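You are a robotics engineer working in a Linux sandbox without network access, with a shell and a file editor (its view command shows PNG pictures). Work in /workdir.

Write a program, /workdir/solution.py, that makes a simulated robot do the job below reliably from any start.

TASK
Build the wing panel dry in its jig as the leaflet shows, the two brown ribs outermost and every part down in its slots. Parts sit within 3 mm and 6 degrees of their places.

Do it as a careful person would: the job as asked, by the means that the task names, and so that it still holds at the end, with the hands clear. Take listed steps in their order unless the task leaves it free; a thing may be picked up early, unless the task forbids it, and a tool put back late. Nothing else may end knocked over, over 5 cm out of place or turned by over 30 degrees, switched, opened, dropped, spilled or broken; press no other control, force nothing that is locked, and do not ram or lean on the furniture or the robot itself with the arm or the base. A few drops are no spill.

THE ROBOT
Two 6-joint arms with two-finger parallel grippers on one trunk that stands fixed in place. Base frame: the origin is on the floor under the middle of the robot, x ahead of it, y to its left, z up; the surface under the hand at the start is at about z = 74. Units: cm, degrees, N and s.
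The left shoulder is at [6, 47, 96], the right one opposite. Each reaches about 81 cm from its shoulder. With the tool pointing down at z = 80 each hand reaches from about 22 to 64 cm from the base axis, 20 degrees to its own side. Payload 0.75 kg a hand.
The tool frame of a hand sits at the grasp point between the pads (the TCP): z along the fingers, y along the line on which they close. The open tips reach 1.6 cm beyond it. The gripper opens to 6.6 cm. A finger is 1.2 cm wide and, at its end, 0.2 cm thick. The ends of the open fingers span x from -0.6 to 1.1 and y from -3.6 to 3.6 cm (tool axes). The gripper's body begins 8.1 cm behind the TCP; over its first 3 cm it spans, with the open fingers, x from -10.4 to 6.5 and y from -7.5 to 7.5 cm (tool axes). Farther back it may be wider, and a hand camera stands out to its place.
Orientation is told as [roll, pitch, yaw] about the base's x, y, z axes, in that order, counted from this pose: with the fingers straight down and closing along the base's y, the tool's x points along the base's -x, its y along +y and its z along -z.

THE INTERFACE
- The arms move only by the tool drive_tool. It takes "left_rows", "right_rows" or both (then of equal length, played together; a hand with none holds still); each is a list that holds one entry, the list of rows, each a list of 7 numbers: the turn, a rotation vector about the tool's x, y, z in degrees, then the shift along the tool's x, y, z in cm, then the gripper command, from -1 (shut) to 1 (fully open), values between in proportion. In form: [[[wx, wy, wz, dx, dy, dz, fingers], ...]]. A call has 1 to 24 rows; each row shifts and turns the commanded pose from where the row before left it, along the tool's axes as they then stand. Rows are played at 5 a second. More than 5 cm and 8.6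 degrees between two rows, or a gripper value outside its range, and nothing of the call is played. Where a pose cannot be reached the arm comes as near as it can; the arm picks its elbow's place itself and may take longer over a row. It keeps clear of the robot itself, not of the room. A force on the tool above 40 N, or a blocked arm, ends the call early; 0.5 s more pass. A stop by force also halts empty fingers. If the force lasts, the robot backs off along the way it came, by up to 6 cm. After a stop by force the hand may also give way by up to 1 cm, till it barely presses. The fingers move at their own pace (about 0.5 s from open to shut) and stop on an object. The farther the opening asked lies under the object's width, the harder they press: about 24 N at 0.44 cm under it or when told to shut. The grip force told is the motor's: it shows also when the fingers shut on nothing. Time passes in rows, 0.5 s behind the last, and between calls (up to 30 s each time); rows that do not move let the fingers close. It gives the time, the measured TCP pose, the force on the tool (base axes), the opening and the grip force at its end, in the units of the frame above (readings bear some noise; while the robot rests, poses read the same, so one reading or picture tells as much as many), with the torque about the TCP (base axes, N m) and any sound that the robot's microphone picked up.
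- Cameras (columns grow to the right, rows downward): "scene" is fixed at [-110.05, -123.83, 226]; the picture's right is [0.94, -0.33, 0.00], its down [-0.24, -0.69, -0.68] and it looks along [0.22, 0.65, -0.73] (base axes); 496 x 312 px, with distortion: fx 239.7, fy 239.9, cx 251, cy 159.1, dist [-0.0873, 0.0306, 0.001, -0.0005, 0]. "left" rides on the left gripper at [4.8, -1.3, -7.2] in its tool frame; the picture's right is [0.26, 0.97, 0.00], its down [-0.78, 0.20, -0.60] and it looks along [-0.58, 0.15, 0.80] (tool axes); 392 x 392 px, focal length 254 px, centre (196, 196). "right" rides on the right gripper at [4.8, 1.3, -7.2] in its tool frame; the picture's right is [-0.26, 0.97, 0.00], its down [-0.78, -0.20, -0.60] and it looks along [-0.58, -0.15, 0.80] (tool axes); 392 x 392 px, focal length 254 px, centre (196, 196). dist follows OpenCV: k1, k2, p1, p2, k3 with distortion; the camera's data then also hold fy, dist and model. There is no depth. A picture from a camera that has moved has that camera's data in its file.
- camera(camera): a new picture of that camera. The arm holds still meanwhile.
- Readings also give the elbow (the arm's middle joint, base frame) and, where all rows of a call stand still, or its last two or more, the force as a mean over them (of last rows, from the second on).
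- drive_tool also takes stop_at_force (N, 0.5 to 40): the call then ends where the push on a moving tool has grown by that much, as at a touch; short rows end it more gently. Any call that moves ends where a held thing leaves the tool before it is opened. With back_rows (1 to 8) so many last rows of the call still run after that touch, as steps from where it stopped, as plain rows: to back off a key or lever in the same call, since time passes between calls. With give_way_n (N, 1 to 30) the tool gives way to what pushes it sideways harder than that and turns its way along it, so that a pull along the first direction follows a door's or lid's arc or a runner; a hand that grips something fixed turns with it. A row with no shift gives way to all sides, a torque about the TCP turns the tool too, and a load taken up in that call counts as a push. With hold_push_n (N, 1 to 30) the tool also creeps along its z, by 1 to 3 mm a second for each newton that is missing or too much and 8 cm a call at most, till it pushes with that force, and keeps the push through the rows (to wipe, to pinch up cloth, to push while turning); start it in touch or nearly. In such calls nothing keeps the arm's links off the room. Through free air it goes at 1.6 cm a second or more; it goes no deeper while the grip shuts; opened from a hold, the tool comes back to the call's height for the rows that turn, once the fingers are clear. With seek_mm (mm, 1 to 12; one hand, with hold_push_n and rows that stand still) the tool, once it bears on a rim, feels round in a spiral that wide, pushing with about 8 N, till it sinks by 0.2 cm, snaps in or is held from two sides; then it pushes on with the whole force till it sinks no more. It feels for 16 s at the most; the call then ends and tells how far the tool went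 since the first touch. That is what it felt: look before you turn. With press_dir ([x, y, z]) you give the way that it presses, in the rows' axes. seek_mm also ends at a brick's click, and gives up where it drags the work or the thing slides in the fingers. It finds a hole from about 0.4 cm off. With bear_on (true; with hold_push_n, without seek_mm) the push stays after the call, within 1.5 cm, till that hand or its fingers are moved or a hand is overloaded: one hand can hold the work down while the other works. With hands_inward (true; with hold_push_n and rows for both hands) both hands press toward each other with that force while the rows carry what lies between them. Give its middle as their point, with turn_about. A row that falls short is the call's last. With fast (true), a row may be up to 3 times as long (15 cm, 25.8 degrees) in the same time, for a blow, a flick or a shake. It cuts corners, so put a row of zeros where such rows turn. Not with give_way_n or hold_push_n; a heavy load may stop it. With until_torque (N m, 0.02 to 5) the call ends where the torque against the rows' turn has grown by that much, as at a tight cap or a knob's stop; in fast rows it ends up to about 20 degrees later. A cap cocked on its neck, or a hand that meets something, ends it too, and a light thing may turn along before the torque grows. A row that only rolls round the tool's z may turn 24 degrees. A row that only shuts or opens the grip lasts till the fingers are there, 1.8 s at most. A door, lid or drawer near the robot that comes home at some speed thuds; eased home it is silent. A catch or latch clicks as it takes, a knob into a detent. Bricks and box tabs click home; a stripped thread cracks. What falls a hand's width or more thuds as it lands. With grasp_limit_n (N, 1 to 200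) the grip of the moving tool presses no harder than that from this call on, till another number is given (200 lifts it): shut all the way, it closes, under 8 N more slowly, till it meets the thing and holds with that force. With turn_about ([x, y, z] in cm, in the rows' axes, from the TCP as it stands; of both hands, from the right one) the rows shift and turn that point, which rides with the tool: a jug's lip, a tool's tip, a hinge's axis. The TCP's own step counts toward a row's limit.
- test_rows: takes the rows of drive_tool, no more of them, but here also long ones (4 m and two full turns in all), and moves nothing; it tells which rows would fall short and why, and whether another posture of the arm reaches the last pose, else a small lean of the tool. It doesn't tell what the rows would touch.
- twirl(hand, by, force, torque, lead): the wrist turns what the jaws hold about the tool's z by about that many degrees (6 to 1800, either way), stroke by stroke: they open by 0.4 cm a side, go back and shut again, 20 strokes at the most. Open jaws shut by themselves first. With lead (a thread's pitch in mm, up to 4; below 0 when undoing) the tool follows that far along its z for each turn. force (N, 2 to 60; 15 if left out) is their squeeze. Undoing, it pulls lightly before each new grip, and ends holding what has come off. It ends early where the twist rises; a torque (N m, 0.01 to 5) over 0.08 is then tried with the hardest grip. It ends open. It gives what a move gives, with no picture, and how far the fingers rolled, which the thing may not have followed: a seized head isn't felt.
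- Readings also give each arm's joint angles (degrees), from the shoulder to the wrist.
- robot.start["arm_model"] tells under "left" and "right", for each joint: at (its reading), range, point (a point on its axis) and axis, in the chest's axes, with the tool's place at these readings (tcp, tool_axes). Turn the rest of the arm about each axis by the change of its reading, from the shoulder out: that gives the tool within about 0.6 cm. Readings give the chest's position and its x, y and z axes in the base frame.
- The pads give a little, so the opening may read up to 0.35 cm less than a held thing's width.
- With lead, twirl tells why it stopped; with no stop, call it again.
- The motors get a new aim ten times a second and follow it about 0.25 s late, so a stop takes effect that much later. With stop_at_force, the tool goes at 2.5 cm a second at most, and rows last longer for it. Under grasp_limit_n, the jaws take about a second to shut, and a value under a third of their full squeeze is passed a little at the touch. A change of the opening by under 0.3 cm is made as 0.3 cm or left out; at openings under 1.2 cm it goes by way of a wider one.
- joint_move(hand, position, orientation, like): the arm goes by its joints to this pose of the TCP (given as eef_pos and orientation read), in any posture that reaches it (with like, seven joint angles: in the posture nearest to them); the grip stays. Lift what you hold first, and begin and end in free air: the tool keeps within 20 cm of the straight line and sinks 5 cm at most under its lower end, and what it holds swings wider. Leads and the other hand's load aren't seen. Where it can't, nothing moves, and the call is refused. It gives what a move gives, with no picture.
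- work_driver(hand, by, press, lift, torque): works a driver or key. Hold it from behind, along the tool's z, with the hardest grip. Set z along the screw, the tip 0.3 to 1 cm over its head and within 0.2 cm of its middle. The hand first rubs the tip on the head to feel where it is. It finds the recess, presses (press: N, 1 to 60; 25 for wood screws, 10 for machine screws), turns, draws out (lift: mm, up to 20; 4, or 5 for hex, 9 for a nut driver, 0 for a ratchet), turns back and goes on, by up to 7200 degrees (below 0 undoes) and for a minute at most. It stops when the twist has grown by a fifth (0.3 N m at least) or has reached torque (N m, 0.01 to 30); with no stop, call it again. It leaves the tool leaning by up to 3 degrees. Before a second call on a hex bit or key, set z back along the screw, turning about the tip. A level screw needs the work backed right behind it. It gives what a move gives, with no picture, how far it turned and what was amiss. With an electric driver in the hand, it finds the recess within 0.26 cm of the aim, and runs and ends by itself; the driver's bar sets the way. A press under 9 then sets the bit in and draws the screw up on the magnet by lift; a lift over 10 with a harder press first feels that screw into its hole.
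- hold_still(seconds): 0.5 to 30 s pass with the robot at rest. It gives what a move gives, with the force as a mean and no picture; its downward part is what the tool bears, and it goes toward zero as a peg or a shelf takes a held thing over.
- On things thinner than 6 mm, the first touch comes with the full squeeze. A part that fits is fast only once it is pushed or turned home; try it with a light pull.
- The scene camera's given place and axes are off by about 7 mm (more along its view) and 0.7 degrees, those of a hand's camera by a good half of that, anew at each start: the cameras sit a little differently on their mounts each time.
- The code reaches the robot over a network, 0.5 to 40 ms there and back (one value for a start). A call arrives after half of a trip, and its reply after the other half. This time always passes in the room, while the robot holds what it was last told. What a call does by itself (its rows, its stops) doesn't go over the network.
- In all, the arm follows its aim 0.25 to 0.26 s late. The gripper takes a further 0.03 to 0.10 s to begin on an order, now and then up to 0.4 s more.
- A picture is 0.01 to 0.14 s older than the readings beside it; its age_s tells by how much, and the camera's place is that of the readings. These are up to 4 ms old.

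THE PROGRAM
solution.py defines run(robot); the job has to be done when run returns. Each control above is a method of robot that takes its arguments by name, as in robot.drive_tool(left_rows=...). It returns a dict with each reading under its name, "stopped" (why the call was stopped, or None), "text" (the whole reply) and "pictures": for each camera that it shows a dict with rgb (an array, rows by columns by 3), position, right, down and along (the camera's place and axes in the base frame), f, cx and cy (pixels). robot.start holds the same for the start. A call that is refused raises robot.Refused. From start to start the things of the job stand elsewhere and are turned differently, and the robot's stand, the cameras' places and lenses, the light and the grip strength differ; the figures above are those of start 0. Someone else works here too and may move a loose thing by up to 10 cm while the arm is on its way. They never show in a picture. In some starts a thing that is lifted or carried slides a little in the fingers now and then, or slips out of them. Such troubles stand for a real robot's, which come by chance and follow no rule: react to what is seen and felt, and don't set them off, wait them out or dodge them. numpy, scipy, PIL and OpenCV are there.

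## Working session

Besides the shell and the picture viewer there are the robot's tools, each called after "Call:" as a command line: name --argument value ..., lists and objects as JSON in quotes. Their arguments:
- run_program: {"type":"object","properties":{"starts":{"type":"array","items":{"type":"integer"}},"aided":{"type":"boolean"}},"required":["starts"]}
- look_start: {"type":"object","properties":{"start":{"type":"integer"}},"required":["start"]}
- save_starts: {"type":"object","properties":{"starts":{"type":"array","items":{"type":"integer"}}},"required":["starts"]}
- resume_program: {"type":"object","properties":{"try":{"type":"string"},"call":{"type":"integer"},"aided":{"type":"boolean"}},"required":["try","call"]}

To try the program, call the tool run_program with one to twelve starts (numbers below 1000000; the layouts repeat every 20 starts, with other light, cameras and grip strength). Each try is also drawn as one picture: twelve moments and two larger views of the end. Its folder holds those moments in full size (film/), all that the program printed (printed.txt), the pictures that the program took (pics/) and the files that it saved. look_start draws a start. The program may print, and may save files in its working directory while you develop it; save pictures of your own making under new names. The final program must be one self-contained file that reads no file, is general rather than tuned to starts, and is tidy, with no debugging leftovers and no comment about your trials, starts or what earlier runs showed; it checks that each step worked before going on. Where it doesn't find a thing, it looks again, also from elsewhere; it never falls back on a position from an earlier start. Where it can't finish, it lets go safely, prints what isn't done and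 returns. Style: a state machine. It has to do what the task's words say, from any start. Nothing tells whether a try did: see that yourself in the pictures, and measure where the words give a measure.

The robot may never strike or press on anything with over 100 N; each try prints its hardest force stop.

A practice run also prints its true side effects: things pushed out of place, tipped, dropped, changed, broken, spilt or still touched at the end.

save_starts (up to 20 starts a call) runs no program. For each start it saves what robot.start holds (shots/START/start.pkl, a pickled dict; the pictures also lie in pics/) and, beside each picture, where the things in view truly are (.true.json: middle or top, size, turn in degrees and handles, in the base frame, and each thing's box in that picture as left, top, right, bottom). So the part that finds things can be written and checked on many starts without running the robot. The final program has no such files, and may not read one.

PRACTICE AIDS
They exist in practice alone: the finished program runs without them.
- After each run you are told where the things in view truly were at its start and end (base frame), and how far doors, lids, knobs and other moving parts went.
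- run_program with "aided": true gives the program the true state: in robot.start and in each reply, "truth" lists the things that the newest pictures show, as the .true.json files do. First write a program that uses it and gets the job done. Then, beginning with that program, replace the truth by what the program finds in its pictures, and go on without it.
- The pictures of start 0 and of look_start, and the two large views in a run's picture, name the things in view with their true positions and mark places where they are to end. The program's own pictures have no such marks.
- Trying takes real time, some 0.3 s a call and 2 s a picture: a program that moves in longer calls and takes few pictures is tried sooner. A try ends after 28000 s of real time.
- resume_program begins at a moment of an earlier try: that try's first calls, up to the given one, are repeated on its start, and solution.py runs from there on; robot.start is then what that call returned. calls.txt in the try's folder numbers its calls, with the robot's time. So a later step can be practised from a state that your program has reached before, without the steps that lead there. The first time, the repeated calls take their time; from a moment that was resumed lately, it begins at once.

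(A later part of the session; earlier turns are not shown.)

```bash
cd /workdir && cat src/10_frames.py src/20_shapes.py
```

```text
"""Builds the wing panel dry in its jig, with two arms and their hand cameras.

The fixed jig serves to calibrate both arms. Every thing is found by matching
its shape against the pictures, and a state machine then carries the parts
into the jig in the leaflet's order. Units: cm, degrees and N.
"""
from collections import namedtuple

import cv2
import numpy as np
from scipy.spatial import cKDTree
from scipy.spatial.transform import Rotation

cv2.setNumThreads(1)
RANDOM = np.random.default_rng(1)
TABLE_Z = 74.0
HANDS = ("right", "left")
SIDE = {"left": 1, "right": -1}


# ---------------------------------------------------------------- frames
# A frame is a 4 x 4 matrix, or a stack of them. A twist is a shift in cm
# followed by a rotation vector in degrees.

def shift(x=0.0, y=0.0, z=0.0):
    origin = np.stack(np.broadcast_arrays(x, y, z), -1)
    frame = np.tile(np.eye(4), origin.shape[:-1] + (1, 1))
    frame[..., :3, 3] = origin
    return frame


def turn(axis, degrees):
    i, j = {"x": (1, 2), "y": (2, 0), "z": (0, 1)}[axis]
    angle = np.radians(degrees)
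    frame = np.tile(np.eye(4), np.shape(angle) + (1, 1))
    frame[..., i, i] = frame[..., j, j] = np.cos(angle)
    frame[..., j, i] = np.sin(angle)
    frame[..., i, j] = -np.sin(angle)
    return frame


def inverse(frame):
    result = frame.copy()
    result[..., :3, :3] = np.swapaxes(frame[..., :3, :3], -1, -2)
    result[..., :3, 3:] = -result[..., :3, :3] @ frame[..., :3, 3:]
    return result


def apply(frame, points):
    points = np.asarray(points, float)
    origin = frame[..., :3, 3] if points.ndim == 1 else frame[..., None, :3, 3]
    return points @ np.swapaxes(frame[..., :3, :3], -1, -2) + origin


def from_twist(twist):
    twist = np.asarray(twist, float)
    frame = shift(twist[..., 0], twist[..., 1], twist[..., 2])
    frame[..., :3, :3] = Rotation.from_rotvec(twist[..., 3:], degrees=True).as_matrix()
    return frame


def twist_between(start, end):
    """The twist, in the axes of start, that leads to end."""
    step = inverse(start) @ end
    rotation = Rotation.from_matrix(step[..., :3, :3]).as_rotvec(degrees=True)
    return np.concatenate([step[..., :3, 3], rotation], -1)


def adjoint(frame):
    """Carries a small twist from a frame's own axes into those of its parent."""
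    matrix = np.zeros(frame.shape[:-2] + (6, 6))
    matrix[..., :3, :3] = matrix[..., 3:, 3:] = frame[..., :3, :3]
    matrix[..., :3, 3:] = np.radians(np.cross(frame[..., :3, 3:], frame[..., :3, :3], axis=-2))
    return matrix


def carried(covariance, matrix):
    return matrix @ covariance @ np.swapaxes(matrix, -1, -2)


def spread(*deviations):
    return np.diag(np.square(deviations))


def norm(vectors):
    return np.linalg.norm(vectors, axis=-1)


def heading(frame):
    return np.degrees(np.arctan2(-frame[0, 1], frame[1, 1]))


# ---------------------------------------------------------------- kinematics

UPPER_ARM, FOREARM, WRIST_TO_TCP = np.hypot(6, 30), 30.0, 19.97
ELBOW_OFFSET = np.degrees(np.arctan2(6, 30))
JOINT_LOW = np.array([-100, -60, 24, -125, 10, -172])
JOINT_HIGH = np.array([120, 68.5, 150, 125, 108, 172])
DOWN = turn("y", 180)
CAMERA_MOUNT = {"left": from_twist([4.8, -1.3, -7.2, -31.18, -23.96, 72.45]),
                "right": from_twist([4.8, 1.3, -7.2, -25.71, -33.38, 100.83])}


def shoulder(hand):
    return shift(6, 47 * SIDE[hand], 96)


def forward(hand, joints):
    """The tool frame that the robot reads at these six joint angles."""
    q = np.moveaxis(np.asarray(joints, float), -1, 0)
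    sign = -SIDE[hand]
    return (shoulder(hand) @ turn("z", sign * q[0])
            @ turn("y", q[1] + ELBOW_OFFSET) @ shift(z=UPPER_ARM)
            @ turn("y", q[2] - ELBOW_OFFSET) @ shift(z=FOREARM)
            @ turn("z", sign * q[3]) @ turn("y", q[4]) @ turn("z", sign * q[5])
            @ shift(z=WRIST_TO_TCP))


def backward(hand, tool):
    """The joint angles for a tool frame; the arm is stretched where it is out of reach."""
    sign = -SIDE[hand]
    wrist = inverse(shoulder(hand)) @ tool @ shift(z=-WRIST_TO_TCP)
    x, y, z = np.moveaxis(wrist[..., :3, 3], -1, 0)
    cosine = (x * x + y * y + z * z - UPPER_ARM ** 2 - FOREARM ** 2) / (2 * UPPER_ARM * FOREARM)
    bend = np.arccos(np.clip(cosine, -1, 1))
    azimuth = np.arctan2(y, x)
    lift = (np.arctan2(np.hypot(x, y), z)
            - np.arctan2(FOREARM * np.sin(bend), UPPER_ARM + FOREARM * np.cos(bend)))
    m = turn("y", -np.degrees(lift + bend)) @ turn("z", -np.degrees(azimuth)) @ wrist
    angles = np.stack([sign * azimuth, lift, bend,
                       sign * np.arctan2(m[..., 1, 2], m[..., 0, 2]),
                       np.arccos(np.clip(m[..., 2, 2], -1, 1)),
                       sign * np.arctan2(m[..., 2, 1], -m[..., 2, 0])], -1)
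    return np.degrees(angles) + [0, -ELBOW_OFFSET, ELBOW_OFFSET, 0, 0, 0]


def joint_room(joints):
    """Degrees left to the nearest joint limit; below zero where a pose is not to be used."""
    return np.minimum(joints - JOINT_LOW, JOINT_HIGH - joints).min(-1)


class Calibration:
    """Where the hands and their cameras truly are, learnt from pictures of the jig.

    Each arm has 18 errors: of the camera's mount, of its joint readings and of
    its shoulder. The last three values are the place of the jig.
    """

    ARM_DEVIATION = [0.3] * 3 + [0.5] * 3 + [0.7] * 3 + [2.5] * 3 + [0.7, 0.4, 0.5] + [0.5] * 3
    SLICE = {"left": slice(0, 18), "right": slice(18, 36)}
    PICTURE_NOISE = spread(0.025, 0.025, 0.025, 0.06, 0.06, 0.06)

    def __init__(self):
        self.prior = spread(*self.ARM_DEVIATION * 2, 10, 10, 10)
        self.forget()

    def forget(self):
        self.covariance = self.prior
        self.expected = np.zeros(39)
        self.values = np.zeros(39)
        self.sightings = []

    def base(self, hand, values):
        mounted = shoulder(hand)
        return mounted @ from_twist(values[self.SLICE[hand]][12:]) @ inverse(mounted)

    def tool(self, hand, joints, values=None):
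        values = self.values if values is None else values
        return self.base(hand, values) @ forward(hand, joints + values[self.SLICE[hand]][6:12])

    def joints(self, hand, tool):
        nominal = inverse(self.base(hand, self.values)) @ tool
        return backward(hand, nominal) - self.values[self.SLICE[hand]][6:12]

    def mount(self, hand, values=None):
        values = self.values if values is None else values
        return CAMERA_MOUNT[hand] @ from_twist(values[self.SLICE[hand]][:6])

    def camera(self, hand, joints, values=None):
        return self.tool(hand, joints, values) @ self.mount(hand, values)

    def jig(self, values=None):
        x, y, yaw = (self.values if values is None else values)[36:]
        return shift(x, y, TABLE_Z) @ turn("z", yaw)

    def guess_jig(self, pose):
        self.values[36:] = self.expected[36:] = pose[0, 3], pose[1, 3], heading(pose)

    def jig_in_camera(self, hand, joints, values=None):
        return inverse(self.camera(hand, joints, values)) @ self.jig(values)

    def jacobian(self, hand, joints):
        """How the jig's frame in a picture moves with each of the values."""
        now = self.jig_in_camera(hand, joints)
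        columns = np.zeros(now.shape[:-2] + (6, 39))
        for k in np.r_[self.SLICE[hand], 36:39]:
            moved = self.jig_in_camera(hand, joints, self.values + 0.01 * np.eye(39)[k])
            columns[..., k] = twist_between(now, moved) / 0.01
        return columns

    def picture_noise(self, hand, joints):
        return carried(self.PICTURE_NOISE, adjoint(inverse(self.jig_in_camera(hand, joints))))

    def doubt(self, hand, joints):
        """The covariance of the jig's frame as this camera should see it."""
        return (carried(self.covariance, self.jacobian(hand, joints))
                + self.picture_noise(hand, joints))

    def learn(self, hand, joints, seen, covariance):
        """Takes in the jig's frame as seen in one picture, and solves for all values anew."""
        weight = np.linalg.inv(covariance + self.picture_noise(hand, joints))
        self.sightings.append((hand, joints, seen, weight, self.jacobian(hand, joints)))
        for patience in (np.inf, 60, 20):
            normal = np.linalg.inv(self.prior)
            pull = normal @ (self.expected - self.values)
            for hand, joints, seen, weight, jacobian in self.sightings:
                miss = twist_between(self.jig_in_camera(hand, joints), seen)
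                trust = 1 / max(1.0, miss @ weight @ miss / patience)
                normal += trust * jacobian.T @ weight @ jacobian
                pull += trust * jacobian.T @ weight @ miss
            self.covariance = np.linalg.inv(normal)
            self.values = self.values + self.covariance @ pull

    def count(self, hand):
        return sum(sighting[0] == hand for sighting in self.sightings)


# ---------------------------------------------------------------- shapes
# A thing's x runs from the wing's nose to its tail, y along the span and z up
# from its underside.

COLOURS = dict(
    table=(119, 98, 69), plate=(178, 187, 186), rail=(140, 148, 147), block=(118, 135, 148),
    mark=(50, 58, 125), label=(190, 168, 50), white=(220, 226, 223), ply=(178, 168, 130),
    burnt=(80, 62, 52), green=(100, 165, 115), lime=(108, 175, 128), foam=(155, 192, 209),
    brown=(100, 74, 54), dark_brown=(64, 52, 46), rack=(66, 72, 76), blue=(56, 80, 132),
    tray=(192, 188, 150), carbon=(52, 54, 55), spruce=(200, 158, 100), grey=(80, 84, 84),
    balsa=(225, 222, 195), finger=(60, 62, 62))
STATIONS = np.arange(-15, 16, 5)
MAIN_X, REAR_X = -4.0, 3.5
PLATE_Z, RAIL_Z = 1.15, 2.15


class Shape:
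    """A body of flat faces, each of one colour."""

    def __init__(self):
        self.vertices, self.faces, self.paints = [], [], []

    def add_face(self, corners, paint):
        self.faces.append(np.array(corners))
        self.paints.append(paint)

    def loft(self, rings, paint, end_paint=None, skinned=False):
        """Joins polygons of equal corner count. If skinned, the outer bands have the end paint."""
        rings = np.array(rings, float)
        area = np.cross(rings[0], np.roll(rings[0], -1, 0)).sum(0)
        if area @ (rings[-1] - rings[0]).mean(0) < 0:
            rings = rings[:, ::-1]
        index = len(self.vertices) + np.arange(rings.size // 3).reshape(rings.shape[:2])
        following = np.roll(index, -1, 1)
        self.vertices += list(rings.reshape(-1, 3))
        for k in range(len(rings) - 1):
            for corners in zip(index[k], following[k], following[k + 1], index[k + 1]):
                self.add_face(corners, end_paint if skinned and k in (0, len(rings) - 2) else paint)
        self.add_face(index[0, ::-1], end_paint or paint)
        self.add_face(index[-1], end_paint or paint)
        return self

    def box(self, xs, ys, zs, paint, chamfer=0.0):
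        (x0, x1), (y0, y1) = sorted(xs), sorted(ys)
        levels = [(zs[0], 0), (zs[1] - chamfer, 0)] + [(zs[1], chamfer)] * (chamfer > 0)
        return self.loft([[(x0 + c, y0 + c, z), (x1 - c, y0 + c, z), (x1 - c, y1 - c, z),
                           (x0 + c, y1 - c, z)] for z, c in levels], paint)

    def bar(self, profile, length, paint, end_paint=None):
        rings = [[(x, y, z) for x, z in profile] for y in (-length / 2, length / 2)]
        return self.loft(rings, paint, end_paint)

    def decal(self, corners, paint):
        index = len(self.vertices) + np.arange(len(corners))
        self.vertices += list(np.array(corners, float))
        self.add_face(index, paint)
        return self

    def patch(self, x, y, z, width, length, paint):
        return self.decal([(x + a * width / 2, y + b * length / 2, z + 0.01)
                           for a, b in ((-1, -1), (1, -1), (1, 1), (-1, 1))], paint)

    def include(self, other, pose):
        first = len(self.vertices)
        self.vertices += list(apply(pose, other.vertices))
        for face, paint in zip(other.faces, other.paints):
            self.add_face(face + first, paint)
        return self

    def finish(self):
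        self.vertices = np.array(self.vertices)
        areas = np.array([np.cross(self.vertices[f], self.vertices[np.roll(f, -1)]).sum(0) / 2
                          for f in self.faces])
        self.areas = norm(areas)
        self.normals = areas / self.areas[:, None]
        self.anchors = np.array([face[0] for face in self.faces])
        self.colours = np.array([COLOURS[paint] for paint in self.paints], np.float32)
        self.low, self.high = self.vertices.min(0), self.vertices.max(0)
        self.centre = (self.low + self.high) / 2
        owners = {}
        for k, face in enumerate(self.faces):
            for pair in zip(face, np.roll(face, -1)):
                owners.setdefault(tuple(sorted(pair)), []).append(k)
        self.edges = np.array(list(owners))
        self.edge_faces = np.array([(faces[0], faces[-1]) for faces in owners.values()])
        self.gentle = ((self.normals[self.edge_faces].prod(1).sum(1) > 0.78)
                       & (np.ptp(self.edge_faces, axis=1) > 0)
                       & (np.ptp(self.colours[self.edge_faces], axis=1) == 0).all(1))
        return self

    def outline(self, step):
        """Points along all edges, about one in each cube of that size."""
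        points = np.concatenate([np.linspace(a, b, int(2 * norm(b - a) / step) + 2)
                                 for a, b in self.vertices[self.edges]])
        points = points[np.argsort(-norm(points - self.centre))]
        return points[np.unique(np.floor((points - self.centre) / step), axis=0,
                                return_index=True)[1]]

    def scatter(self, face, count):
        """Random points on one face."""
        corners = self.vertices[self.faces[face]]
        normal = self.normals[face]
        flat = np.delete(np.arange(3), np.abs(normal).argmax())
        contour = corners[:, flat].astype(np.float32)
        points = RANDOM.uniform(corners.min(0), corners.max(0), (4 * count, 3))
        axis = np.abs(normal).argmax()
        points[:, axis] -= (points - corners[0]) @ normal / normal[axis]
        inside = [cv2.pointPolygonTest(contour, tuple(p), False) >= 0 for p in points[:, flat]]
        return points[inside][:count]


def circle(x, z, radius, corners):
    angles = np.arange(corners) * 2 * np.pi / corners
    return np.c_[x + radius * np.cos(angles), z + radius * np.sin(angles)]


def notch(x, half_width, floor, before, after, chamfer):
    """The corners of a chamfered slot in an edge; the chamfer's sign leads into the material."""
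    wide = half_width + abs(chamfer)
    return [(x - wide, before), (x - half_width, before + chamfer), (x - half_width, floor),
            (x + half_width, floor), (x + half_width, after + chamfer), (x + wide, after)]


def jig_shape():
    shape = Shape().box((-11.05, 11.05), (-19.5, 19.5), (0, PLATE_Z), "plate")
    shape.patch(-10.43, 0, PLATE_Z, 1.27, 4, "white")
    for x in (MAIN_X, REAR_X):
        shape.box((x - 1.08, x + 1.08), (-18.42, 18.42), (PLATE_Z, RAIL_Z), "rail")
        for y in STATIONS:
            shape.patch(x, y, RAIL_Z, 2.16, 0.14, "mark")
        for end in (-1, 1):
            shape.loft([[(x + a, end * b, z) for a, b in (
                (c - 1.08, 16.2 + c), (-0.27 - c, 16.2 + c), (-0.27 - c, 17.53 + c),
                (0.27 + c, 17.53 + c), (0.27 + c, 16.2 + c), (1.08 - c, 16.2 + c),
                (1.08 - c, 18.42 - c), (c - 1.08, 18.42 - c))]
                for z, c in ((RAIL_Z, 0), (3.44, 0), (3.69, 0.25))], "block")
    for end in (-1, 1):
        shape.patch(-0.26, end * 7.5, PLATE_Z, 1.16, 3.55, "label")
        cradle, stop = (end * 11.4, end * 13.6), (end * 15.41, end * 16.61)
        for walls, stop_xs, top in (((-10.14, -9.54, -7.68, -7.07), (-9.35, -7.88), 3.36),
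                                    ((5.08, 5.69, 9.56, 10.16), (5.89, 9.36), 2.86)):
            shape.box(walls[::3], cradle, (PLATE_Z, RAIL_Z), "block")
            shape.box(walls[:2], cradle, (RAIL_Z, top), "block", 0.2)
            shape.box(walls[2:], cradle, (RAIL_Z, top), "block", 0.2)
            shape.box(stop_xs, stop, (PLATE_Z, top), "block", 0.2)
    return shape


def spar_shape(height, floor, edge_paint, face_paint):
    profile = [(17.5, height), (17.5, 0), (-17.5, 0), (-17.5, height)]
    for y in STATIONS:
        profile += notch(y, 0.33, floor, height, height, -0.18)
    rings = [[(x, y, z) for y, z in profile] for x in (-0.25, 0.25)]
    return Shape().loft(rings, edge_paint, face_paint)


def rib_shape(edge_paint, face_paint, layers):
    bottom = ([(-6.65, 0)] + notch(-3.0, 0.28, 1.47, 0, 0, 0.15)
              + notch(4.5, 0.28, 0.96, 0, 0, 0.15) + [(6.65, 0)])
    top = ([(-6.65, 2.31)] + notch(-5.09, 0.52, 1.66, 2.69, 2.9, -0.15)
           + [(-2.7, 3.03), (-1.2, 2.94), (0.3, 2.78)]
           + notch(2.47, 0.33, 1.57, 2.43, 2.28, -0.15) + [(4.8, 1.84), (6.65, 1.31)])
    shape = Shape().loft([[(x, y, z) for x, z in bottom + top[::-1]] for y in layers],
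                         edge_paint, face_paint, len(layers) > 2)
    for side in (-1, 1):
        hole = circle(0, 0, 1, 10)[::-side] * [0.9, 0.58] + [-0.3, 1.38]
        shape.decal(np.insert(hole, 1, 0.31 * side, 1), edge_paint)
    return shape


def servo_shape():
    return (Shape().box((-3.4, 3.4), (-2.1, 2.1), (0, 0.25), "tray")
            .box((-2.59, 0.59), (-0.6, 0.6), (0.25, 0.5), "blue")
            .box((-2.17, 0.17), (-0.6, 0.6), (0.5, 2.41), "blue")
            .box((-1.92, -0.1), (-0.25, 0.25), (2.72, 2.9), "white"))


def rib_holder_shape():
    shape = Shape().box((-6.6, 6.6), (-11.76, 11.76), (0, 0.58), "rack")
    for y in 3.5 * np.arange(-3, 4):
        for end in (-1, 1):
            for side in (-1, 1):
                shape.box((end * 4.86, end * 6.24), (y + side * 0.32, y + side * 0.89),
                          (0.58, 1.44), "rack", 0.15)
    return shape


def spar_holder_shape():
    shape = Shape().box((-3.18, 3.18), (-13.48, 13.48), (0, 0.58), "rack")
    for x in (-2, 2):
        for end in (-1, 1):
            for side in (-1, 1):
                shape.box((x + side * 0.28, x + side * 0.88), (end * 11.49, end * 13.48),
                          (0.58, 1.69), "rack", 0.2)
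    return shape


def strip_holder_shape():
    shape = Shape().box((-9.8, 9.8), (-1.5, 1.5), (0, 0.4), "rack")
    shape.box((-1.5, 1.5), (-9, 9), (0, 0.4), "rack")
    for ys in ((-11, -9), (9, 11)):
        shape.box((-9.8, 9.8), ys, (0, 1.4), "rack")
        for xs in ((7.25, 7.65), (8.75, 9.15)):
            shape.box(xs, ys, (1.4, 2.0), "rack")
    return shape


def leaflet_shape():
    return Shape().bar([(0, 0), (0.3, 0), (13.9, 26.3), (13.6, 26.4)], 42, "white")


def finger_shape():
    """The finger on the tool's +y side, with the hand shut."""
    sections = ((1.6, -0.15, 0.87, 0, 0.08), (-3.9, -2.2, 2.15, 0.42, 2.1),
                (-5.2, -2.7, 3.1, 0.52, 2.6), (-7.5, -2.0, 2.3, 0.7, 2.6))
    return Shape().loft([[(x0, y0, z), (x1, y0, z), (x1, y1, z), (x0, y1, z)]
                         for z, x0, x1, y0, y1 in sections], "finger")


def hand_shape():
    """All of the hand behind the fingers: rail, camera, housing and wrist."""
    return (Shape().box((-1.9, 2.1), (-7.6, 7.6), (-10.2, -7.5), "finger")
            .box((4.3, 6.6), (-2.5, 2.5), (-9.3, -7.0), "finger")
            .bar([(-9.6, -9.1), (-11.2, -12.2), (-7.3, -14.3), (-3.5, -13), (-3.5, -11)],
                 5.4, "finger")
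            .box((-3.6, 3.6), (-3.6, 3.6), (-23, -10.2), "finger"))


NOSE_PROFILE = [(0.9, 0), (0.9, 2.29), (0.1, 1.89), (-0.5, 1.43), (-0.82, 1.03), (-0.9, 0.71),
                (-0.8, 0.33), (-0.55, 0.08), (-0.1, 0)]
SHAPES = {kind: shape.finish() for kind, shape in {
    "table": Shape().patch(9, -29, -0.02, 70, 160, "table"),
    "jig": jig_shape(),
    "leaflet": leaflet_shape(),
    "spar holder": spar_holder_shape(),
    "rib holder": rib_holder_shape(),
    "strip holder": strip_holder_shape(),
    "main spar": spar_shape(2.9, 1.38, "burnt", "ply"),
    "rear spar": spar_shape(1.8, 0.89, "lime", "green"),
    "end rib": rib_shape("dark_brown", "brown", (-0.3, 0.3)),
    "foam rib": rib_shape("foam", "ply", (-0.3, -0.21, 0.21, 0.3)),
    "servo mount": servo_shape(),
    "carbon tube": Shape().bar(circle(0, 0.5, 0.5, 12), 32.6, "carbon"),
    "stringer": Shape().box((-0.3, 0.3), (-16.3, 16.3), (0, 0.8), "spruce"),
    "leading edge": Shape().bar(NOSE_PROFILE, 30.6, "grey"),
    "trailing edge": Shape().bar([(-1.9, 0), (1.9, 0), (1.9, 0.26), (-1.9, 1.28)], 30.6, "balsa"),
    "finger": finger_shape(),
    "hand": hand_shape(),
}.items()}
FINGER_POINTS = SHAPES["finger"].outline(0.35)
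FINGER_POINTS = FINGER_POINTS[(FINGER_POINTS[:, 2] > -2.5) | (np.arange(len(FINGER_POINTS)) % 4 == 0)]
BODY_POINTS = SHAPES["hand"].outline(2.0)


def both_fingers(points, opening):
    points = points + np.multiply.outer(opening, [[0, 0.5, 0]])
    return np.concatenate([points, points * [1, -1, 1]], -2)


def hand_items(tool, opening):
    mirrored = np.diag([1.0, -1, 1, 1])
    return [(SHAPES["hand"], tool), (SHAPES["finger"], tool @ shift(y=opening / 2)),
            (SHAPES["finger"], tool @ mirrored @ shift(y=opening / 2))]
```

```bash
cd /workdir && cat src/30_vision.py src/40_arms.py
```

```text
# ---------------------------------------------------------------- vision

SIZE, FOCAL, MIDDLE, NEAR = 392, 254.4, 195.5, 0.8
RAY = ((np.arange(SIZE) - MIDDLE) / FOCAL).astype(np.float32)
TONE_AXES = np.array([[1 / 3, 1 / 3, 1 / 3], [1.2, 0, -1.2], [-1, 2, -1]], np.float32).T
SHAPE_ERROR, SHARP_FROM = 0.04, 4.0
Fit = namedtuple("Fit", "pose score count covariance")


def project(points):
    return points[..., :2] / np.maximum(points[..., 2:], 1e-3) * FOCAL + MIDDLE


def tone(colours):
    """Brightness and two hues on a log scale, so that steps do not depend on the exposure."""
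    return np.log(np.maximum(colours, 0) + 10) @ TONE_AXES


def shade(upness):
    return 0.47 + 0.53 * np.clip(upness, -0.3, 1)


def sample(image, pixels):
    grid = pixels.reshape(len(pixels), -1, 2).astype(np.float32)
    values = cv2.remap(image, grid, None, cv2.INTER_LINEAR, borderMode=cv2.BORDER_REPLICATE)
    return values.reshape(pixels.shape[:-1] + image.shape[2:])


def clip_near(corners):
    kept = []
    for a, b in zip(corners, np.roll(corners, -1, 0)):
        if a[2] >= NEAR:
            kept.append(a)
        if (a[2] >= NEAR) != (b[2] >= NEAR):
            kept.append(a + (b - a) * (NEAR - a[2]) / (b[2] - a[2]))
    return np.array(kept)


def finger_mask(mount, opening, margin):
    """The pixels that the hand's own fingers may cover."""
    mask = np.zeros((SIZE, SIZE), np.uint8)
    for points in np.split(both_fingers(FINGER_POINTS, opening), 2):
        points = apply(inverse(mount), points[points[:, 2] > -5.6])
        hull = cv2.convexHull(np.round(project(points[points[:, 2] > NEAR])).astype(np.int32))
        cv2.fillPoly(mask, [hull], 1)
        cv2.polylines(mask, [hull], True, 1, 2 * margin + 1)
    return mask > 0


class Picture:
    def __init__(self, rgb, hand, joints, opening, calibration):
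        self.rgb, self.intruders, self.correction = np.asarray(rgb, np.float32), [], np.eye(4)
        self.hand, self.joints, self.opening, self.calibration = hand, joints, opening, calibration

    @property
    def camera(self):
        return self.calibration.camera(self.hand, self.joints) @ self.correction

    def hidden(self):
        margin = 5 if self.calibration.count(self.hand) > 3 else 16
        return finger_mask(self.calibration.mount(self.hand), self.opening, margin)


class Drawing:
    """What a picture would show of some shapes."""

    def __init__(self, picture, items=()):
        self.picture, self.hidden = picture, picture.hidden()
        self.camera = picture.camera
        self.nearness = np.zeros((SIZE, SIZE), np.float32)
        self.face = np.zeros((SIZE, SIZE), np.int32)
        self.planes, self.colours, self.upness = [np.zeros(3)], [np.full(3, 110, np.float32)], [0.0]
        for shape, pose in items:
            self.draw(shape, pose)

    def with_shape(self, shape, pose):
        other = object.__new__(Drawing)
        other.picture, other.hidden, other.camera = self.picture, self.hidden, self.camera
        other.nearness, other.face = self.nearness.copy(), self.face.copy()
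        other.planes, other.colours, other.upness = self.planes[:], self.colours[:], self.upness[:]
        other.draw(shape, pose)
        return other

    def draw(self, shape, pose):
        local = inverse(self.camera) @ pose
        vertices = apply(local, shape.vertices)
        normals = shape.normals @ local[:3, :3].T
        offsets = (normals * vertices[shape.anchors]).sum(1)
        upness = shape.normals @ pose[2, :3]
        colours = shape.colours * shade(upness)[:, None].astype(np.float32)
        for k in np.flatnonzero(offsets < -1e-6):
            corners = vertices[shape.faces[k]]
            if corners[:, 2].min() < NEAR:
                corners = clip_near(corners)
                if len(corners) < 3:
                    continue
            pixels = project(corners)
            x0, y0 = np.maximum(np.floor(pixels.min(0)), 0).astype(int)
            x1, y1 = np.minimum(np.ceil(pixels.max(0)) + 1, SIZE).astype(int)
            if x1 <= x0 or y1 <= y0:
                continue
            cover = np.zeros((y1 - y0, x1 - x0), np.uint8)
            cv2.fillPoly(cover, [np.round((pixels - (x0, y0)) * 16).astype(np.int32)], 1, 8, 4)
            plane = (normals[k] / offsets[k]).astype(np.float32)
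            nearness = np.minimum(plane[0] * RAY[x0:x1] + (plane[1] * RAY[y0:y1] + plane[2])[:, None],
                                  np.float32(1 / corners[:, 2].min()))
            window = np.s_[y0:y1, x0:x1]
            front = (cover > 0) & (nearness > self.nearness[window])
            self.nearness[window][front] = nearness[front]
            self.face[window][front] = len(self.planes)
            self.planes.append(plane)
            self.colours.append(colours[k])
            self.upness.append(upness[k])

    def image(self):
        return np.array(self.colours)[self.face]

    def visible_edges(self, shape, pose, step=3.5):
        """Points on the shape's edges, if it were added: place, edge, normal, the step in tone
        across them, and by how much shadows and sheen may lower or raise that step."""
        points, edges, normals = edge_points(shape, inverse(self.camera) @ pose, step)
        if not len(points):
            return points, edges, normals, np.zeros((0, 3)), np.zeros((0, 2))
        drawing, pixels = self.with_shape(shape, pose), project(points)
        sides = pixels[:, None] + np.array([-1, 1])[:, None] * normals[:, None] * 1.2
        x, y = np.moveaxis(np.clip(np.round(sides).astype(int), 0, SIZE - 1), -1, 0)
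        faces = drawing.face[y, x]
        own = faces >= len(self.planes)
        behind = ((np.array(drawing.planes)[faces] * points[:, None]).sum(2) - 1) * points[:, 2:]
        tones = tone(sample(cv2.GaussianBlur(drawing.image(), (0, 0), 0.7),
                            pixels[:, None] + np.array([-1.5, 1.5])[:, None] * normals[:, None]))
        steps = tones[:, 1] - tones[:, 0]
        keep = (own.any(1) & (behind < 0.06).any(1) & ~self.hidden[y, x].any(1)
                & (np.abs(pixels - MIDDLE) < MIDDLE - 4).all(1) & (norm(steps) > 0.12)
                & (norm(points) > SHARP_FROM))
        sideways = 1 - np.clip(np.array(drawing.upness)[faces], 0, 1)
        darker, brighter = 0.08 + np.maximum(0.45 * ~own, 0.15 * sideways), 0.08 + 0.4 * sideways
        slack = darker[:, ::-1] + brighter
        return points[keep], edges[keep], normals[keep], steps[keep], slack[keep]


def edge_points(shape, local, step):
    """Points at even pixel steps along the creases and outlines that lie within the picture."""
    vertices = apply(local, shape.vertices)
    facing = (shape.normals @ local[:3, :3].T * vertices[shape.anchors]).sum(1) < 0
    facing = facing[shape.edge_faces].sum(1)
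    a, b = vertices[shape.edges[(facing == 1) | (facing == 2) & ~shape.gentle].T]
    first, last, slope = np.zeros(len(a)), np.ones(len(a)), MIDDLE / FOCAL
    for plane in ((0, 0, 1, -NEAR), (1, 0, slope, 0), (-1, 0, slope, 0),
                  (0, 1, slope, 0), (0, -1, slope, 0)):
        at_a, at_b = a @ plane[:3] + plane[3], b @ plane[:3] + plane[3]
        crossing = at_a / np.where(at_a == at_b, 1e-9, at_a - at_b)
        first = np.where(at_a < 0, np.maximum(first, np.where(at_b < 0, 2, crossing)), first)
        last = np.where(at_b < 0, np.minimum(last, crossing), last)
    a, b = a + first[:, None] * (b - a), a + last[:, None] * (b - a)
    run = project(b) - project(a)
    length = np.where(last > first, norm(run), 0)
    counts = np.where(length > 1.8, np.maximum(1, (length - 1) // step), 0).astype(int)
    edge = np.repeat(np.arange(len(a)), counts)
    share = (np.arange(len(edge)) - (np.cumsum(counts) - counts)[edge] + 0.5) / counts[edge]
    a, b, run = a[edge], b[edge], run[edge] / length[edge, None]
    share = share * a[:, 2] / (share * a[:, 2] + (1 - share) * b[:, 2])
    return a + share[:, None] * (b - a), edge, run[:, ::-1] * [-1, 1]


def find_steps(rgb, pixels, normals, expected, slack, radius):
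    """Looks across each edge for its step in tone. Gives, for each pixel of the way, how alike
    the step there is, and the offsets and likenesses of the three best steps."""
    line = pixels[:, None] + np.arange(-radius - 2.5, radius + 3)[:, None] * normals[:, None]
    along = (normals[:, ::-1] * [1, -1])[:, None]
    profile = sum(sample(rgb, line + side * along) for side in (-1.2, 0, 1.2)) / 3
    tones = tone(profile)
    steps = tones[:, 4:-1] - tones[:, 1:-4]
    wanted = np.repeat(expected[:, None], steps.shape[1], 1)
    wanted[..., 0] += np.clip(steps[..., 0] - wanted[..., 0], -slack[:, :1], slack[:, 1:])
    likeness = 2 * (steps * wanted).sum(2) / ((steps ** 2 + wanted ** 2).sum(2) + 0.012)
    likeness = np.clip(likeness, 0, 1) ** 4
    slope = norm(profile[:, 2:-1] - profile[:, 1:-2] + 0.5 * (profile[:, 3:] - profile[:, :-3]))
    before, here, after = slope[:, :-2], slope[:, 1:-1], slope[:, 2:]
    peak = (here >= before) & (here > after)
    offsets = np.arange(-radius, radius + 1) + peak * 0.5 * (before - after) / np.minimum(
        before - 2 * here + after, -1e-6)
    best = np.argsort(-likeness * peak, 1)[:, :3]
    return (likeness, np.take_along_axis(offsets, best, 1),
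            np.take_along_axis(likeness * peak, best, 1))


def measure_edges(shape, pose, backdrops, radius):
    """For all visible edge points: how many share their edge, pixels per cm, pixels per twist
    of the shape, and the steps found."""
    rows = []
    for backdrop in backdrops:
        points, edges, normals, *looks = backdrop.visible_edges(shape, pose)
        if len(points):
            to_shape = inverse(pose) @ backdrop.camera
            gradient = np.c_[normals, -(normals * points[:, :2]).sum(1) / points[:, 2]]
            gradient = gradient * FOCAL / points[:, 2:] @ to_shape[:3, :3].T
            motion = np.c_[gradient, np.radians(np.cross(apply(to_shape, points), gradient))]
            rows.append((np.bincount(edges)[edges], FOCAL / points[:, 2], motion,
                         *find_steps(backdrop.picture.rgb, project(points), normals, *looks, radius)))
    return [np.concatenate(column) for column in zip(*rows)]


def best_jump(motion, likeness, covariance, radius):
    """The twist, drawn from the covariance, that brings most edges onto their steps."""
    likeness = cv2.dilate(likeness.astype(np.float32), np.ones((1, 3)))
    likeness = cv2.GaussianBlur(likeness, (9, 1), radius / 15)
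    chosen = RANDOM.permutation(len(motion))[:400]
    root, best = np.linalg.cholesky(covariance), np.zeros(6)
    for scale in (0.9, 0.45, 0.2, 0.1):
        twists = np.r_[[best], best + scale * RANDOM.standard_normal((2500, 6)) @ root.T]
        moved = np.round(twists @ motion[chosen].T).astype(int)
        found = likeness[chosen, np.clip(moved + radius, 0, 2 * radius)] * (np.abs(moved) < radius)
        best = twists[found.mean(1).argmax()]
    return best


def fit(shape, guess, covariance, backdrops, radius=0):
    """Moves a shape from the guess onto the edges in the pictures. The covariance, in the
    shape's axes, says how far it may be off; with a radius (pixels) it first searches that far."""
    pose, stiffness = guess, np.linalg.inv(covariance)
    if radius:
        edges = measure_edges(shape, pose, backdrops, radius)
        if edges:
            pose = pose @ from_twist(best_jump(edges[2], edges[3], covariance, radius))
    for reach, sharpness in ((10, 3.0), (5, 1.4), (4, 0.7), (4, 0.6))[radius == 0:]:
        edges = measure_edges(shape, pose, backdrops, reach)
        if not edges or len(edges[0]) < 8:
            return Fit(guess, 0.0, 0, covariance)
        sharing, scale, motion, _, offsets, likeness = edges
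        twist, so_far = np.zeros(6), twist_between(guess, pose)
        for width in np.geomspace(max(sharpness, reach / 3), sharpness, 6):
            widths = np.maximum(width, SHAPE_ERROR * scale)[:, None]
            weights = likeness * np.exp(-0.5 * ((offsets - (motion @ twist)[:, None]) / widths) ** 2)
            total = weights.sum(1)
            trust = total / (total + 0.08) / (max(width, 1) ** 2 + sharing * (SHAPE_ERROR * scale) ** 2)
            aim = (weights * offsets).sum(1) / (total + 1e-9)
            information = motion.T @ (motion * trust[:, None])
            twist = np.linalg.solve(information + stiffness,
                                    motion.T @ (trust * aim) - stiffness @ so_far)
        pose = pose @ from_twist(twist)
    return Fit(pose, weights.max(1).mean(), len(motion), np.linalg.inv(information + stiffness))


def edge_support(shape, pose, backdrops, stretch=1.0):
    """For points on the edges of a strip: their places along it, the numbers of their edges,
    and how clearly the pictures show them."""
    rows = [(np.zeros(0), np.zeros(0, int), np.zeros(0))]
    for k, backdrop in enumerate(backdrops):
        points, edges, normals, *looks = backdrop.visible_edges(shape, pose * [1, stretch, 1, 1], 1.0)
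        if len(points):
            _, offsets, likeness = find_steps(backdrop.picture.rgb, project(points), normals, *looks, 4)
            rows.append((apply(inverse(pose) @ backdrop.camera, points)[:, 1], edges * len(backdrops) + k,
                         (likeness * np.exp(-0.5 * (offsets / 2) ** 2)).max(1)))
    return map(np.concatenate, zip(*rows))


def find_ends(shape, match, backdrops, reach=10.0):
    """Moves the match of a strip along its length, to where its sides stop and its ends show."""
    half, slides = shape.high[1], np.arange(-reach, reach, 0.2)
    along, edges, support = edge_support(shape, match.pose, backdrops, 1 + reach / half)
    within = np.abs(along) < half
    usual = (np.bincount(edges, support * within) / (np.bincount(edges, within) + 1))[edges]
    by_sides = (0.6 * (np.abs(along - slides[:, None]) < half) @ (usual * (support - usual / 2))
                - 0.5 * np.abs(slides) - 0.5 * (np.abs(slides) > 0.25))

    def worth(k):
        along, _, support = edge_support(shape, match.pose @ shift(y=slides[k]), backdrops)
        return by_sides[k] + (support - 0.3)[np.abs(along) > half - 0.005].sum()

    slide = slides[max(np.argsort(-by_sides)[:25], key=worth)]
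    return fit(shape, match.pose @ shift(y=slide), match.covariance + spread(0, 0.2, 0, 0, 0, 0), backdrops)


def misfit(difference):
    return np.minimum(((difference / np.float32([0.3, 0.13, 0.13])) ** 2).sum(-1), 9) / 9


def true_tones(backdrop):
    """The picture's tones without the camera's cast, and how ill the backdrop explains them."""
    seen = tone(cv2.GaussianBlur(backdrop.picture.rgb, (0, 0), 0.8))
    error = seen - tone(backdrop.image())
    usable = error[~backdrop.hidden & (backdrop.face > 0)][::23]
    trials = usable[RANDOM.integers(len(usable), size=200)]
    support = (1 - misfit(1.5 * (usable[None] - trials[:, None]))).sum(1)
    support *= np.exp(-0.5 * ((trials / [0.35, 0.2, 0.2]) ** 2).sum(1))
    cast = usable[misfit(usable - trials[support.argmax()]) < 0.3].mean(0)
    return seen - cast, misfit(error - cast)


def colour_gains(backdrop, colours, width):
    """For each colour, how much better than the backdrop it explains each pixel.
    Even areas much wider than width (pixels), and all beyond the table, count for nothing."""
    seen, unexplained = true_tones(backdrop)
    gains = []
    for colour in colours:
        gain = (unexplained - misfit(seen - tone(np.float32(colour)))) * ~backdrop.hidden
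        wide = cv2.morphologyEx(cv2.blur(gain, (3, 3)), cv2.MORPH_OPEN, np.ones((width, width)))
        gains.append((gain - np.maximum(wide, 0)) * (backdrop.face > 0))
    return np.array(gains, np.float32)


def in_sight(backdrop, points):
    """The pixels of some points, and whether they lie within the picture and behind no shape."""
    seen = apply(inverse(backdrop.camera), points).astype(np.float32)
    pixels = project(seen)
    return pixels, ((np.abs(pixels - MIDDLE) < MIDDLE).all(-1) & (seen[..., 2] > NEAR)
                    & (sample(backdrop.nearness, pixels) * (seen[..., 2] - 0.6) < 1))


def surface_spots(shape, lying, count=120):
    """Points spread over the faces that show from above, with their normals and colours."""
    normals = shape.normals @ lying[:3, :3].T
    levels = np.round(np.clip(normals[:, 2], 0, 1) * 2) / 2
    colours = shape.colours * shade(levels)[:, None]
    paint = np.unique(colours, axis=0, return_inverse=True)[1]
    areas = shape.areas * (normals[:, 2] > -0.3)
    chance = areas * (1 + 2 * levels) / (np.bincount(paint, areas)[paint] + 1) ** 0.5
    drawn = np.searchsorted(np.cumsum(chance) / chance.sum(), (np.arange(count) + 0.5) / count)
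    spots = [(point, face) for face, number in zip(*np.unique(drawn, return_counts=True))
             for point in shape.scatter(face, number)]
    faces = [face for _, face in spots]
    return apply(lying, [point for point, _ in spots]), normals[faces], list(map(tuple, colours[faces]))


class GainMaps:
    """How well the pictures bear out a colour at each cell of the level planes over an area."""

    CELL, LEVEL, SIDES = 0.33, 0.4, 8

    def __init__(self, backdrops, palette, width, area, reach):
        self.backdrops, self.palette, self.corner = backdrops, palette, np.array(area[0], float)
        self.cells = np.ceil((area[1] - self.corner) / self.CELL).astype(int)
        self.border = int(reach / self.CELL) + 2
        self.gains = [colour_gains(b, palette, int(min(width * FOCAL / (b.camera[2, 3] - TABLE_Z), 301)))
                      for b in backdrops]
        self.planes, self.maps = {}, {}

    def plane(self, level):
        """For each picture: where it shows the cells of that level, and the directions toward it."""
        if level not in self.planes:
            x, y = np.meshgrid(*(start + self.CELL * np.arange(-self.border, count + self.border)
                                 for start, count in zip(self.corner, self.cells)), indexing="ij")
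            points = np.stack([x, y, np.full_like(x, TABLE_Z + level * self.LEVEL)], -1)
            views, cover = [], 0.7
            for backdrop in self.backdrops:
                pixels, free = in_sight(backdrop, points)
                toward = backdrop.camera[:3, 3] - points
                toward *= (free / norm(toward))[..., None]
                cover += toward[..., 2] * sample(np.float32(~backdrop.hidden), pixels)
                views.append((pixels, toward))
            self.planes[level] = [(pixels, np.float32(toward / cover[..., None])) for pixels, toward in views]
        return self.planes[level]

    def of(self, colour, level, side):
        """The map for a face that looks toward one of the sides, or up if the side is -1."""
        key = colour, level, side
        if key not in self.maps:
            facing = np.float32([0, 0, 1] if side < 0 else turn("z", 360 * side / self.SIDES)[:3, 0])
            self.maps[key] = sum(sample(gains[colour], pixels) * np.maximum(toward @ facing, 0)
                                 for gains, (pixels, toward) in zip(self.gains, self.plane(level)))
        return self.maps[key]

    def peaks(self, points, normals, paint, count):
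        """The best scores, and their places in the area, for coloured points that move as one."""
        steps = np.round(points / [self.CELL, self.CELL, self.LEVEL]).astype(int)
        sides = np.round(np.arctan2(normals[:, 1], normals[:, 0]) * self.SIDES / 2 / np.pi) % self.SIDES
        total, (rows, columns) = np.zeros(self.cells, np.float32), self.cells.tolist()
        for (i, j, level), side, colour in zip((steps + [self.border, self.border, 0]).tolist(),
                                               np.where(normals[:, 2] < 0.5, sides, -1).tolist(), paint):
            total += self.of(colour, level, side)[i:i + rows, j:j + columns]
        cells = np.argwhere((total >= cv2.dilate(total, np.ones((7, 7)))) & (total > 0))
        scores = total[tuple(cells.T)]
        return [(scores[k], self.corner + self.CELL * cells[k]) for k in np.argsort(-scores)[:count]]


def distinct(shape, candidates, count):
    """The best of some scored poses, with at most two of them in the same place."""
    kept, corners = [], [shape.low, shape.high]
    for score, pose in sorted(candidates, key=lambda candidate: -candidate[0]):
        apart = [norm(apply(pose, corners) - apply(other, corners)).max() for _, other in kept]
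        if min(apart, default=9) > 1.6 and sum(distance < 4 for distance in apart) < 2:
            kept.append((score, pose))
        if len(kept) == count:
            break
    return kept


def search(shape, lyings, backdrops, heights, area, count, width=9.0):
    """The likeliest poses of a shape by its colours, out of all places in the area (two corners)
    and all headings. It lies in one of the lyings (frames), at one of the heights over the table."""
    spots = [surface_spots(shape, lying) for lying in lyings]
    palette = sorted({colour for _, _, colours in spots for colour in colours})
    reach = max(norm(points[:, :2]).max() for points, _, _ in spots)
    maps = GainMaps(backdrops, palette, width, area, reach)
    each, found = count if len(lyings) == 1 else 3, []
    for lying, (points, normals, colours) in zip(lyings, spots):
        paint, candidates = [palette.index(colour) for colour in colours], []
        for turned in turn("z", np.linspace(0, 360, 2 * int(reach * 4.5), endpoint=False)):
            for height in heights:
                peaks = maps.peaks(apply(turned, points) + [0, 0, height], apply(turned, normals), paint, each)
                candidates += [(score, shift(*place, TABLE_Z + height) @ turned @ lying)
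                               for score, place in peaks]
        found += distinct(shape, candidates, each)
    return [pose for _, pose in sorted(found, key=lambda candidate: -candidate[0])[:count]]
# ---------------------------------------------------------------- arms

FULL_OPENING, TIP = 6.6, 1.6


class Interrupted(Exception):
    """A move did not run to its end."""


def frame_to_reading(tool):
    angles = Rotation.from_matrix((tool @ DOWN)[:3, :3]).as_euler("xyz", degrees=True)
    return tool[:3, 3].round(1).tolist(), angles.round(1).tolist()


def reading_to_frame(position, orientation):
    tool = shift(*position)
    tool[:3, :3] = Rotation.from_euler("xyz", orientation, degrees=True).as_matrix()
    return tool @ DOWN


def weight_torques(hand, joints):
    """What the arm's own weight asks of each joint, in units of its full stretch."""
    nearby = joints + 0.5 * np.r_[np.eye(6), -np.eye(6)]
    heights = apply(forward(hand, nearby), [[0, 0, -WRIST_TO_TCP], [-1, 0, -11]])[..., 2]
    energy = heights @ [1, 1.2] + 0.8 * UPPER_ARM * np.cos(np.radians(nearby[:, 1] + ELBOW_OFFSET))
    return np.degrees(energy[:6] - energy[6:]) / 100


class Arm:
    """Moves one arm by its joints, and leads each joint by what its load and friction take."""

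    SOFTNESS = np.array([0, 0.94, 0.92, 4.8, 2.0, 5.0])
    FRICTION = np.array([0.3, 0.12, 0.2, 0.15, 0.12, 0.3])
    LOAD_FRICTION = np.array([0, 0.48, 0.28, 0, 0, 0])
    STILL = np.array([0.03, 0.06, 0.06, 0.08, 0.08, 0.1])

    def __init__(self, robot, hand, calibration):
        self.robot, self.hand, self.calibration = robot, hand, calibration
        self.trim = np.zeros((2, 6))
        self.opening = FULL_OPENING
        self.read(robot.start)
        self.command, self.in_step = forward(hand, self.joints), False

    @property
    def tool(self):
        return self.calibration.tool(self.hand, self.joints)

    def solve(self, tools):
        return self.calibration.joints(self.hand, tools)

    def read(self, reply):
        self.joints = backward(self.hand, reading_to_frame(reply[self.hand + "_eef_pos"],
                                                           reply[self.hand + "_orientation"]))
        self.width = reply[self.hand + "_width"]

    def picture(self):
        rgb = self.robot.camera(camera=self.hand)["pictures"][self.hand]["rgb"]
        return Picture(rgb, self.hand, self.joints, self.width, self.calibration)

    def call(self, control, **arguments):
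        """Runs a move. Where it ends early, the robot's commanded pose is no longer known."""
        try:
            reply = control(**arguments)
        except self.robot.Refused as refusal:
            raise Interrupted(str(refusal)) from refusal
        self.read(reply)
        if reply["stopped"] or "out of reach" in reply["text"]:
            self.command, self.in_step = forward(self.hand, self.joints), False
            raise Interrupted(reply["stopped"] or "a pose was out of reach")

    def jump(self, joints):
        """Lets the robot find its own way through free air, which also fixes its commanded pose."""
        position, orientation = frame_to_reading(forward(self.hand, joints))
        self.call(self.robot.joint_move, hand=self.hand, position=position, orientation=orientation,
                  like=np.insert(joints, 2, 0).tolist())
        self.command, self.in_step = reading_to_frame(position, orientation), True

    def send(self, commands):
        """Plays joint commands, one a row. Rows are rounded as the robot takes them."""
        grip = float(np.clip(2 * self.opening / FULL_OPENING - 1, -1, 1))
        for first in range(0, len(commands), 24):
            command, rows = self.command, []
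            for tool in forward(self.hand, commands[first:first + 24]):
                step = twist_between(command, tool).round(2)
                command = command @ from_twist(step)
                rows.append([*np.roll(step, 3).tolist(), grip])
            self.call(self.robot.drive_tool, **{self.hand + "_rows": [rows]})
            self.command = command

    def lead(self, joints):
        """How far each command must lie from its joint to turn it backward, and forward."""
        load = weight_torques(self.hand, joints)
        friction = self.FRICTION + self.LOAD_FRICTION * np.abs(load)
        return self.SOFTNESS * load + [-friction, friction] + self.trim

    def glide(self, goals, touching=False):
        """Goes through these joint angles, one a row. Free moves teach it the friction."""
        commands, at, way = [], self.joints, np.zeros(6)
        for goal in goals:
            moving = np.abs(goal - at) > self.STILL
            way, at = np.where(moving, np.sign(goal - at), way), np.where(moving, goal, at)
            back, forth = self.lead(goal)
            commands.append(np.where(way, goal, at) + (back + forth + way * (forth - back)) / 2)
        self.send(commands)
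        if not touching:
            lesson = 0.25 * np.clip(goals[-1] - self.joints, -0.4, 0.4)
            self.trim = np.clip(0.97 * self.trim + lesson * [way < 0, way > 0], -0.6, 0.6)

    def follow(self, path, pace=2.6, touching=False):
        """Follows a dense joint path at up to pace cm a row, starting and ending gently."""
        frames = forward(self.hand, path)
        steps = twist_between(frames[:-1], frames[1:])
        effort = np.max([norm(steps[:, :3]), norm(steps[:, 3:]) / 2.3,
                         np.abs(np.diff(path, axis=0)).max(1) / 3], 0)
        length = np.r_[0, np.cumsum(effort + 1e-6)]
        rows = int(length[-1] / pace) + 2
        speed = np.minimum(np.minimum(np.arange(rows), np.arange(rows)[::-1]) * 0.35 + 0.3, 1)
        marks = np.cumsum(speed) * length[-1] / speed.sum()
        if speed.sum() * pace < length[-1]:
            speed = np.insert(speed, rows // 2, [1, 1])
            marks = np.cumsum(speed) * length[-1] / speed.sum()
        self.glide(np.stack([np.interp(marks, length, angles) for angles in path.T], 1), touching)

    def line(self, *tools, pace=1.2, touching=False):
        """Moves the tool in straight lines through these frames."""
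        frames = [self.tool[None]]
        for tool in tools:
            start = frames[-1][-1]
            frames.append(start @ from_twist(np.linspace(0, 1, 13)[1:, None] * twist_between(start, tool)))
        path = self.solve(np.concatenate(frames))
        if (joint_room(path) < -9).any():
            raise Interrupted("a straight move leaves the arm's reach")
        self.follow(path, pace, touching)

    def miss(self, tool, points):
        """How far points that ride with the tool lie from where they would be at that frame."""
        return apply(self.tool, points) - apply(tool, points)

    def settle(self, tool, points, tolerance, tries=5):
        """Corrects the tool until the points lie within the tolerance of their places, seen from
        above. The shoulder, which sticks the most, stays as it is if the height allows."""
        for _ in range(tries):
            if norm(self.miss(tool, points) * [1, 1, 0.25]).max() <= tolerance:
                break
            goals = self.solve(shift(z=np.linspace(-0.15, 0.25, 17)) @ tool)
            self.glide([goals[np.abs(goals[:, 1] - self.joints[1]).argmin()]])

    def slack(self):
        """The command at which no joint pushes either way."""
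        return self.joints + self.lead(self.joints).mean(0)

    def grip(self, opening):
        slack = self.slack()
        self.send([slack])
        self.opening = opening
        self.send([slack] * 2)
```

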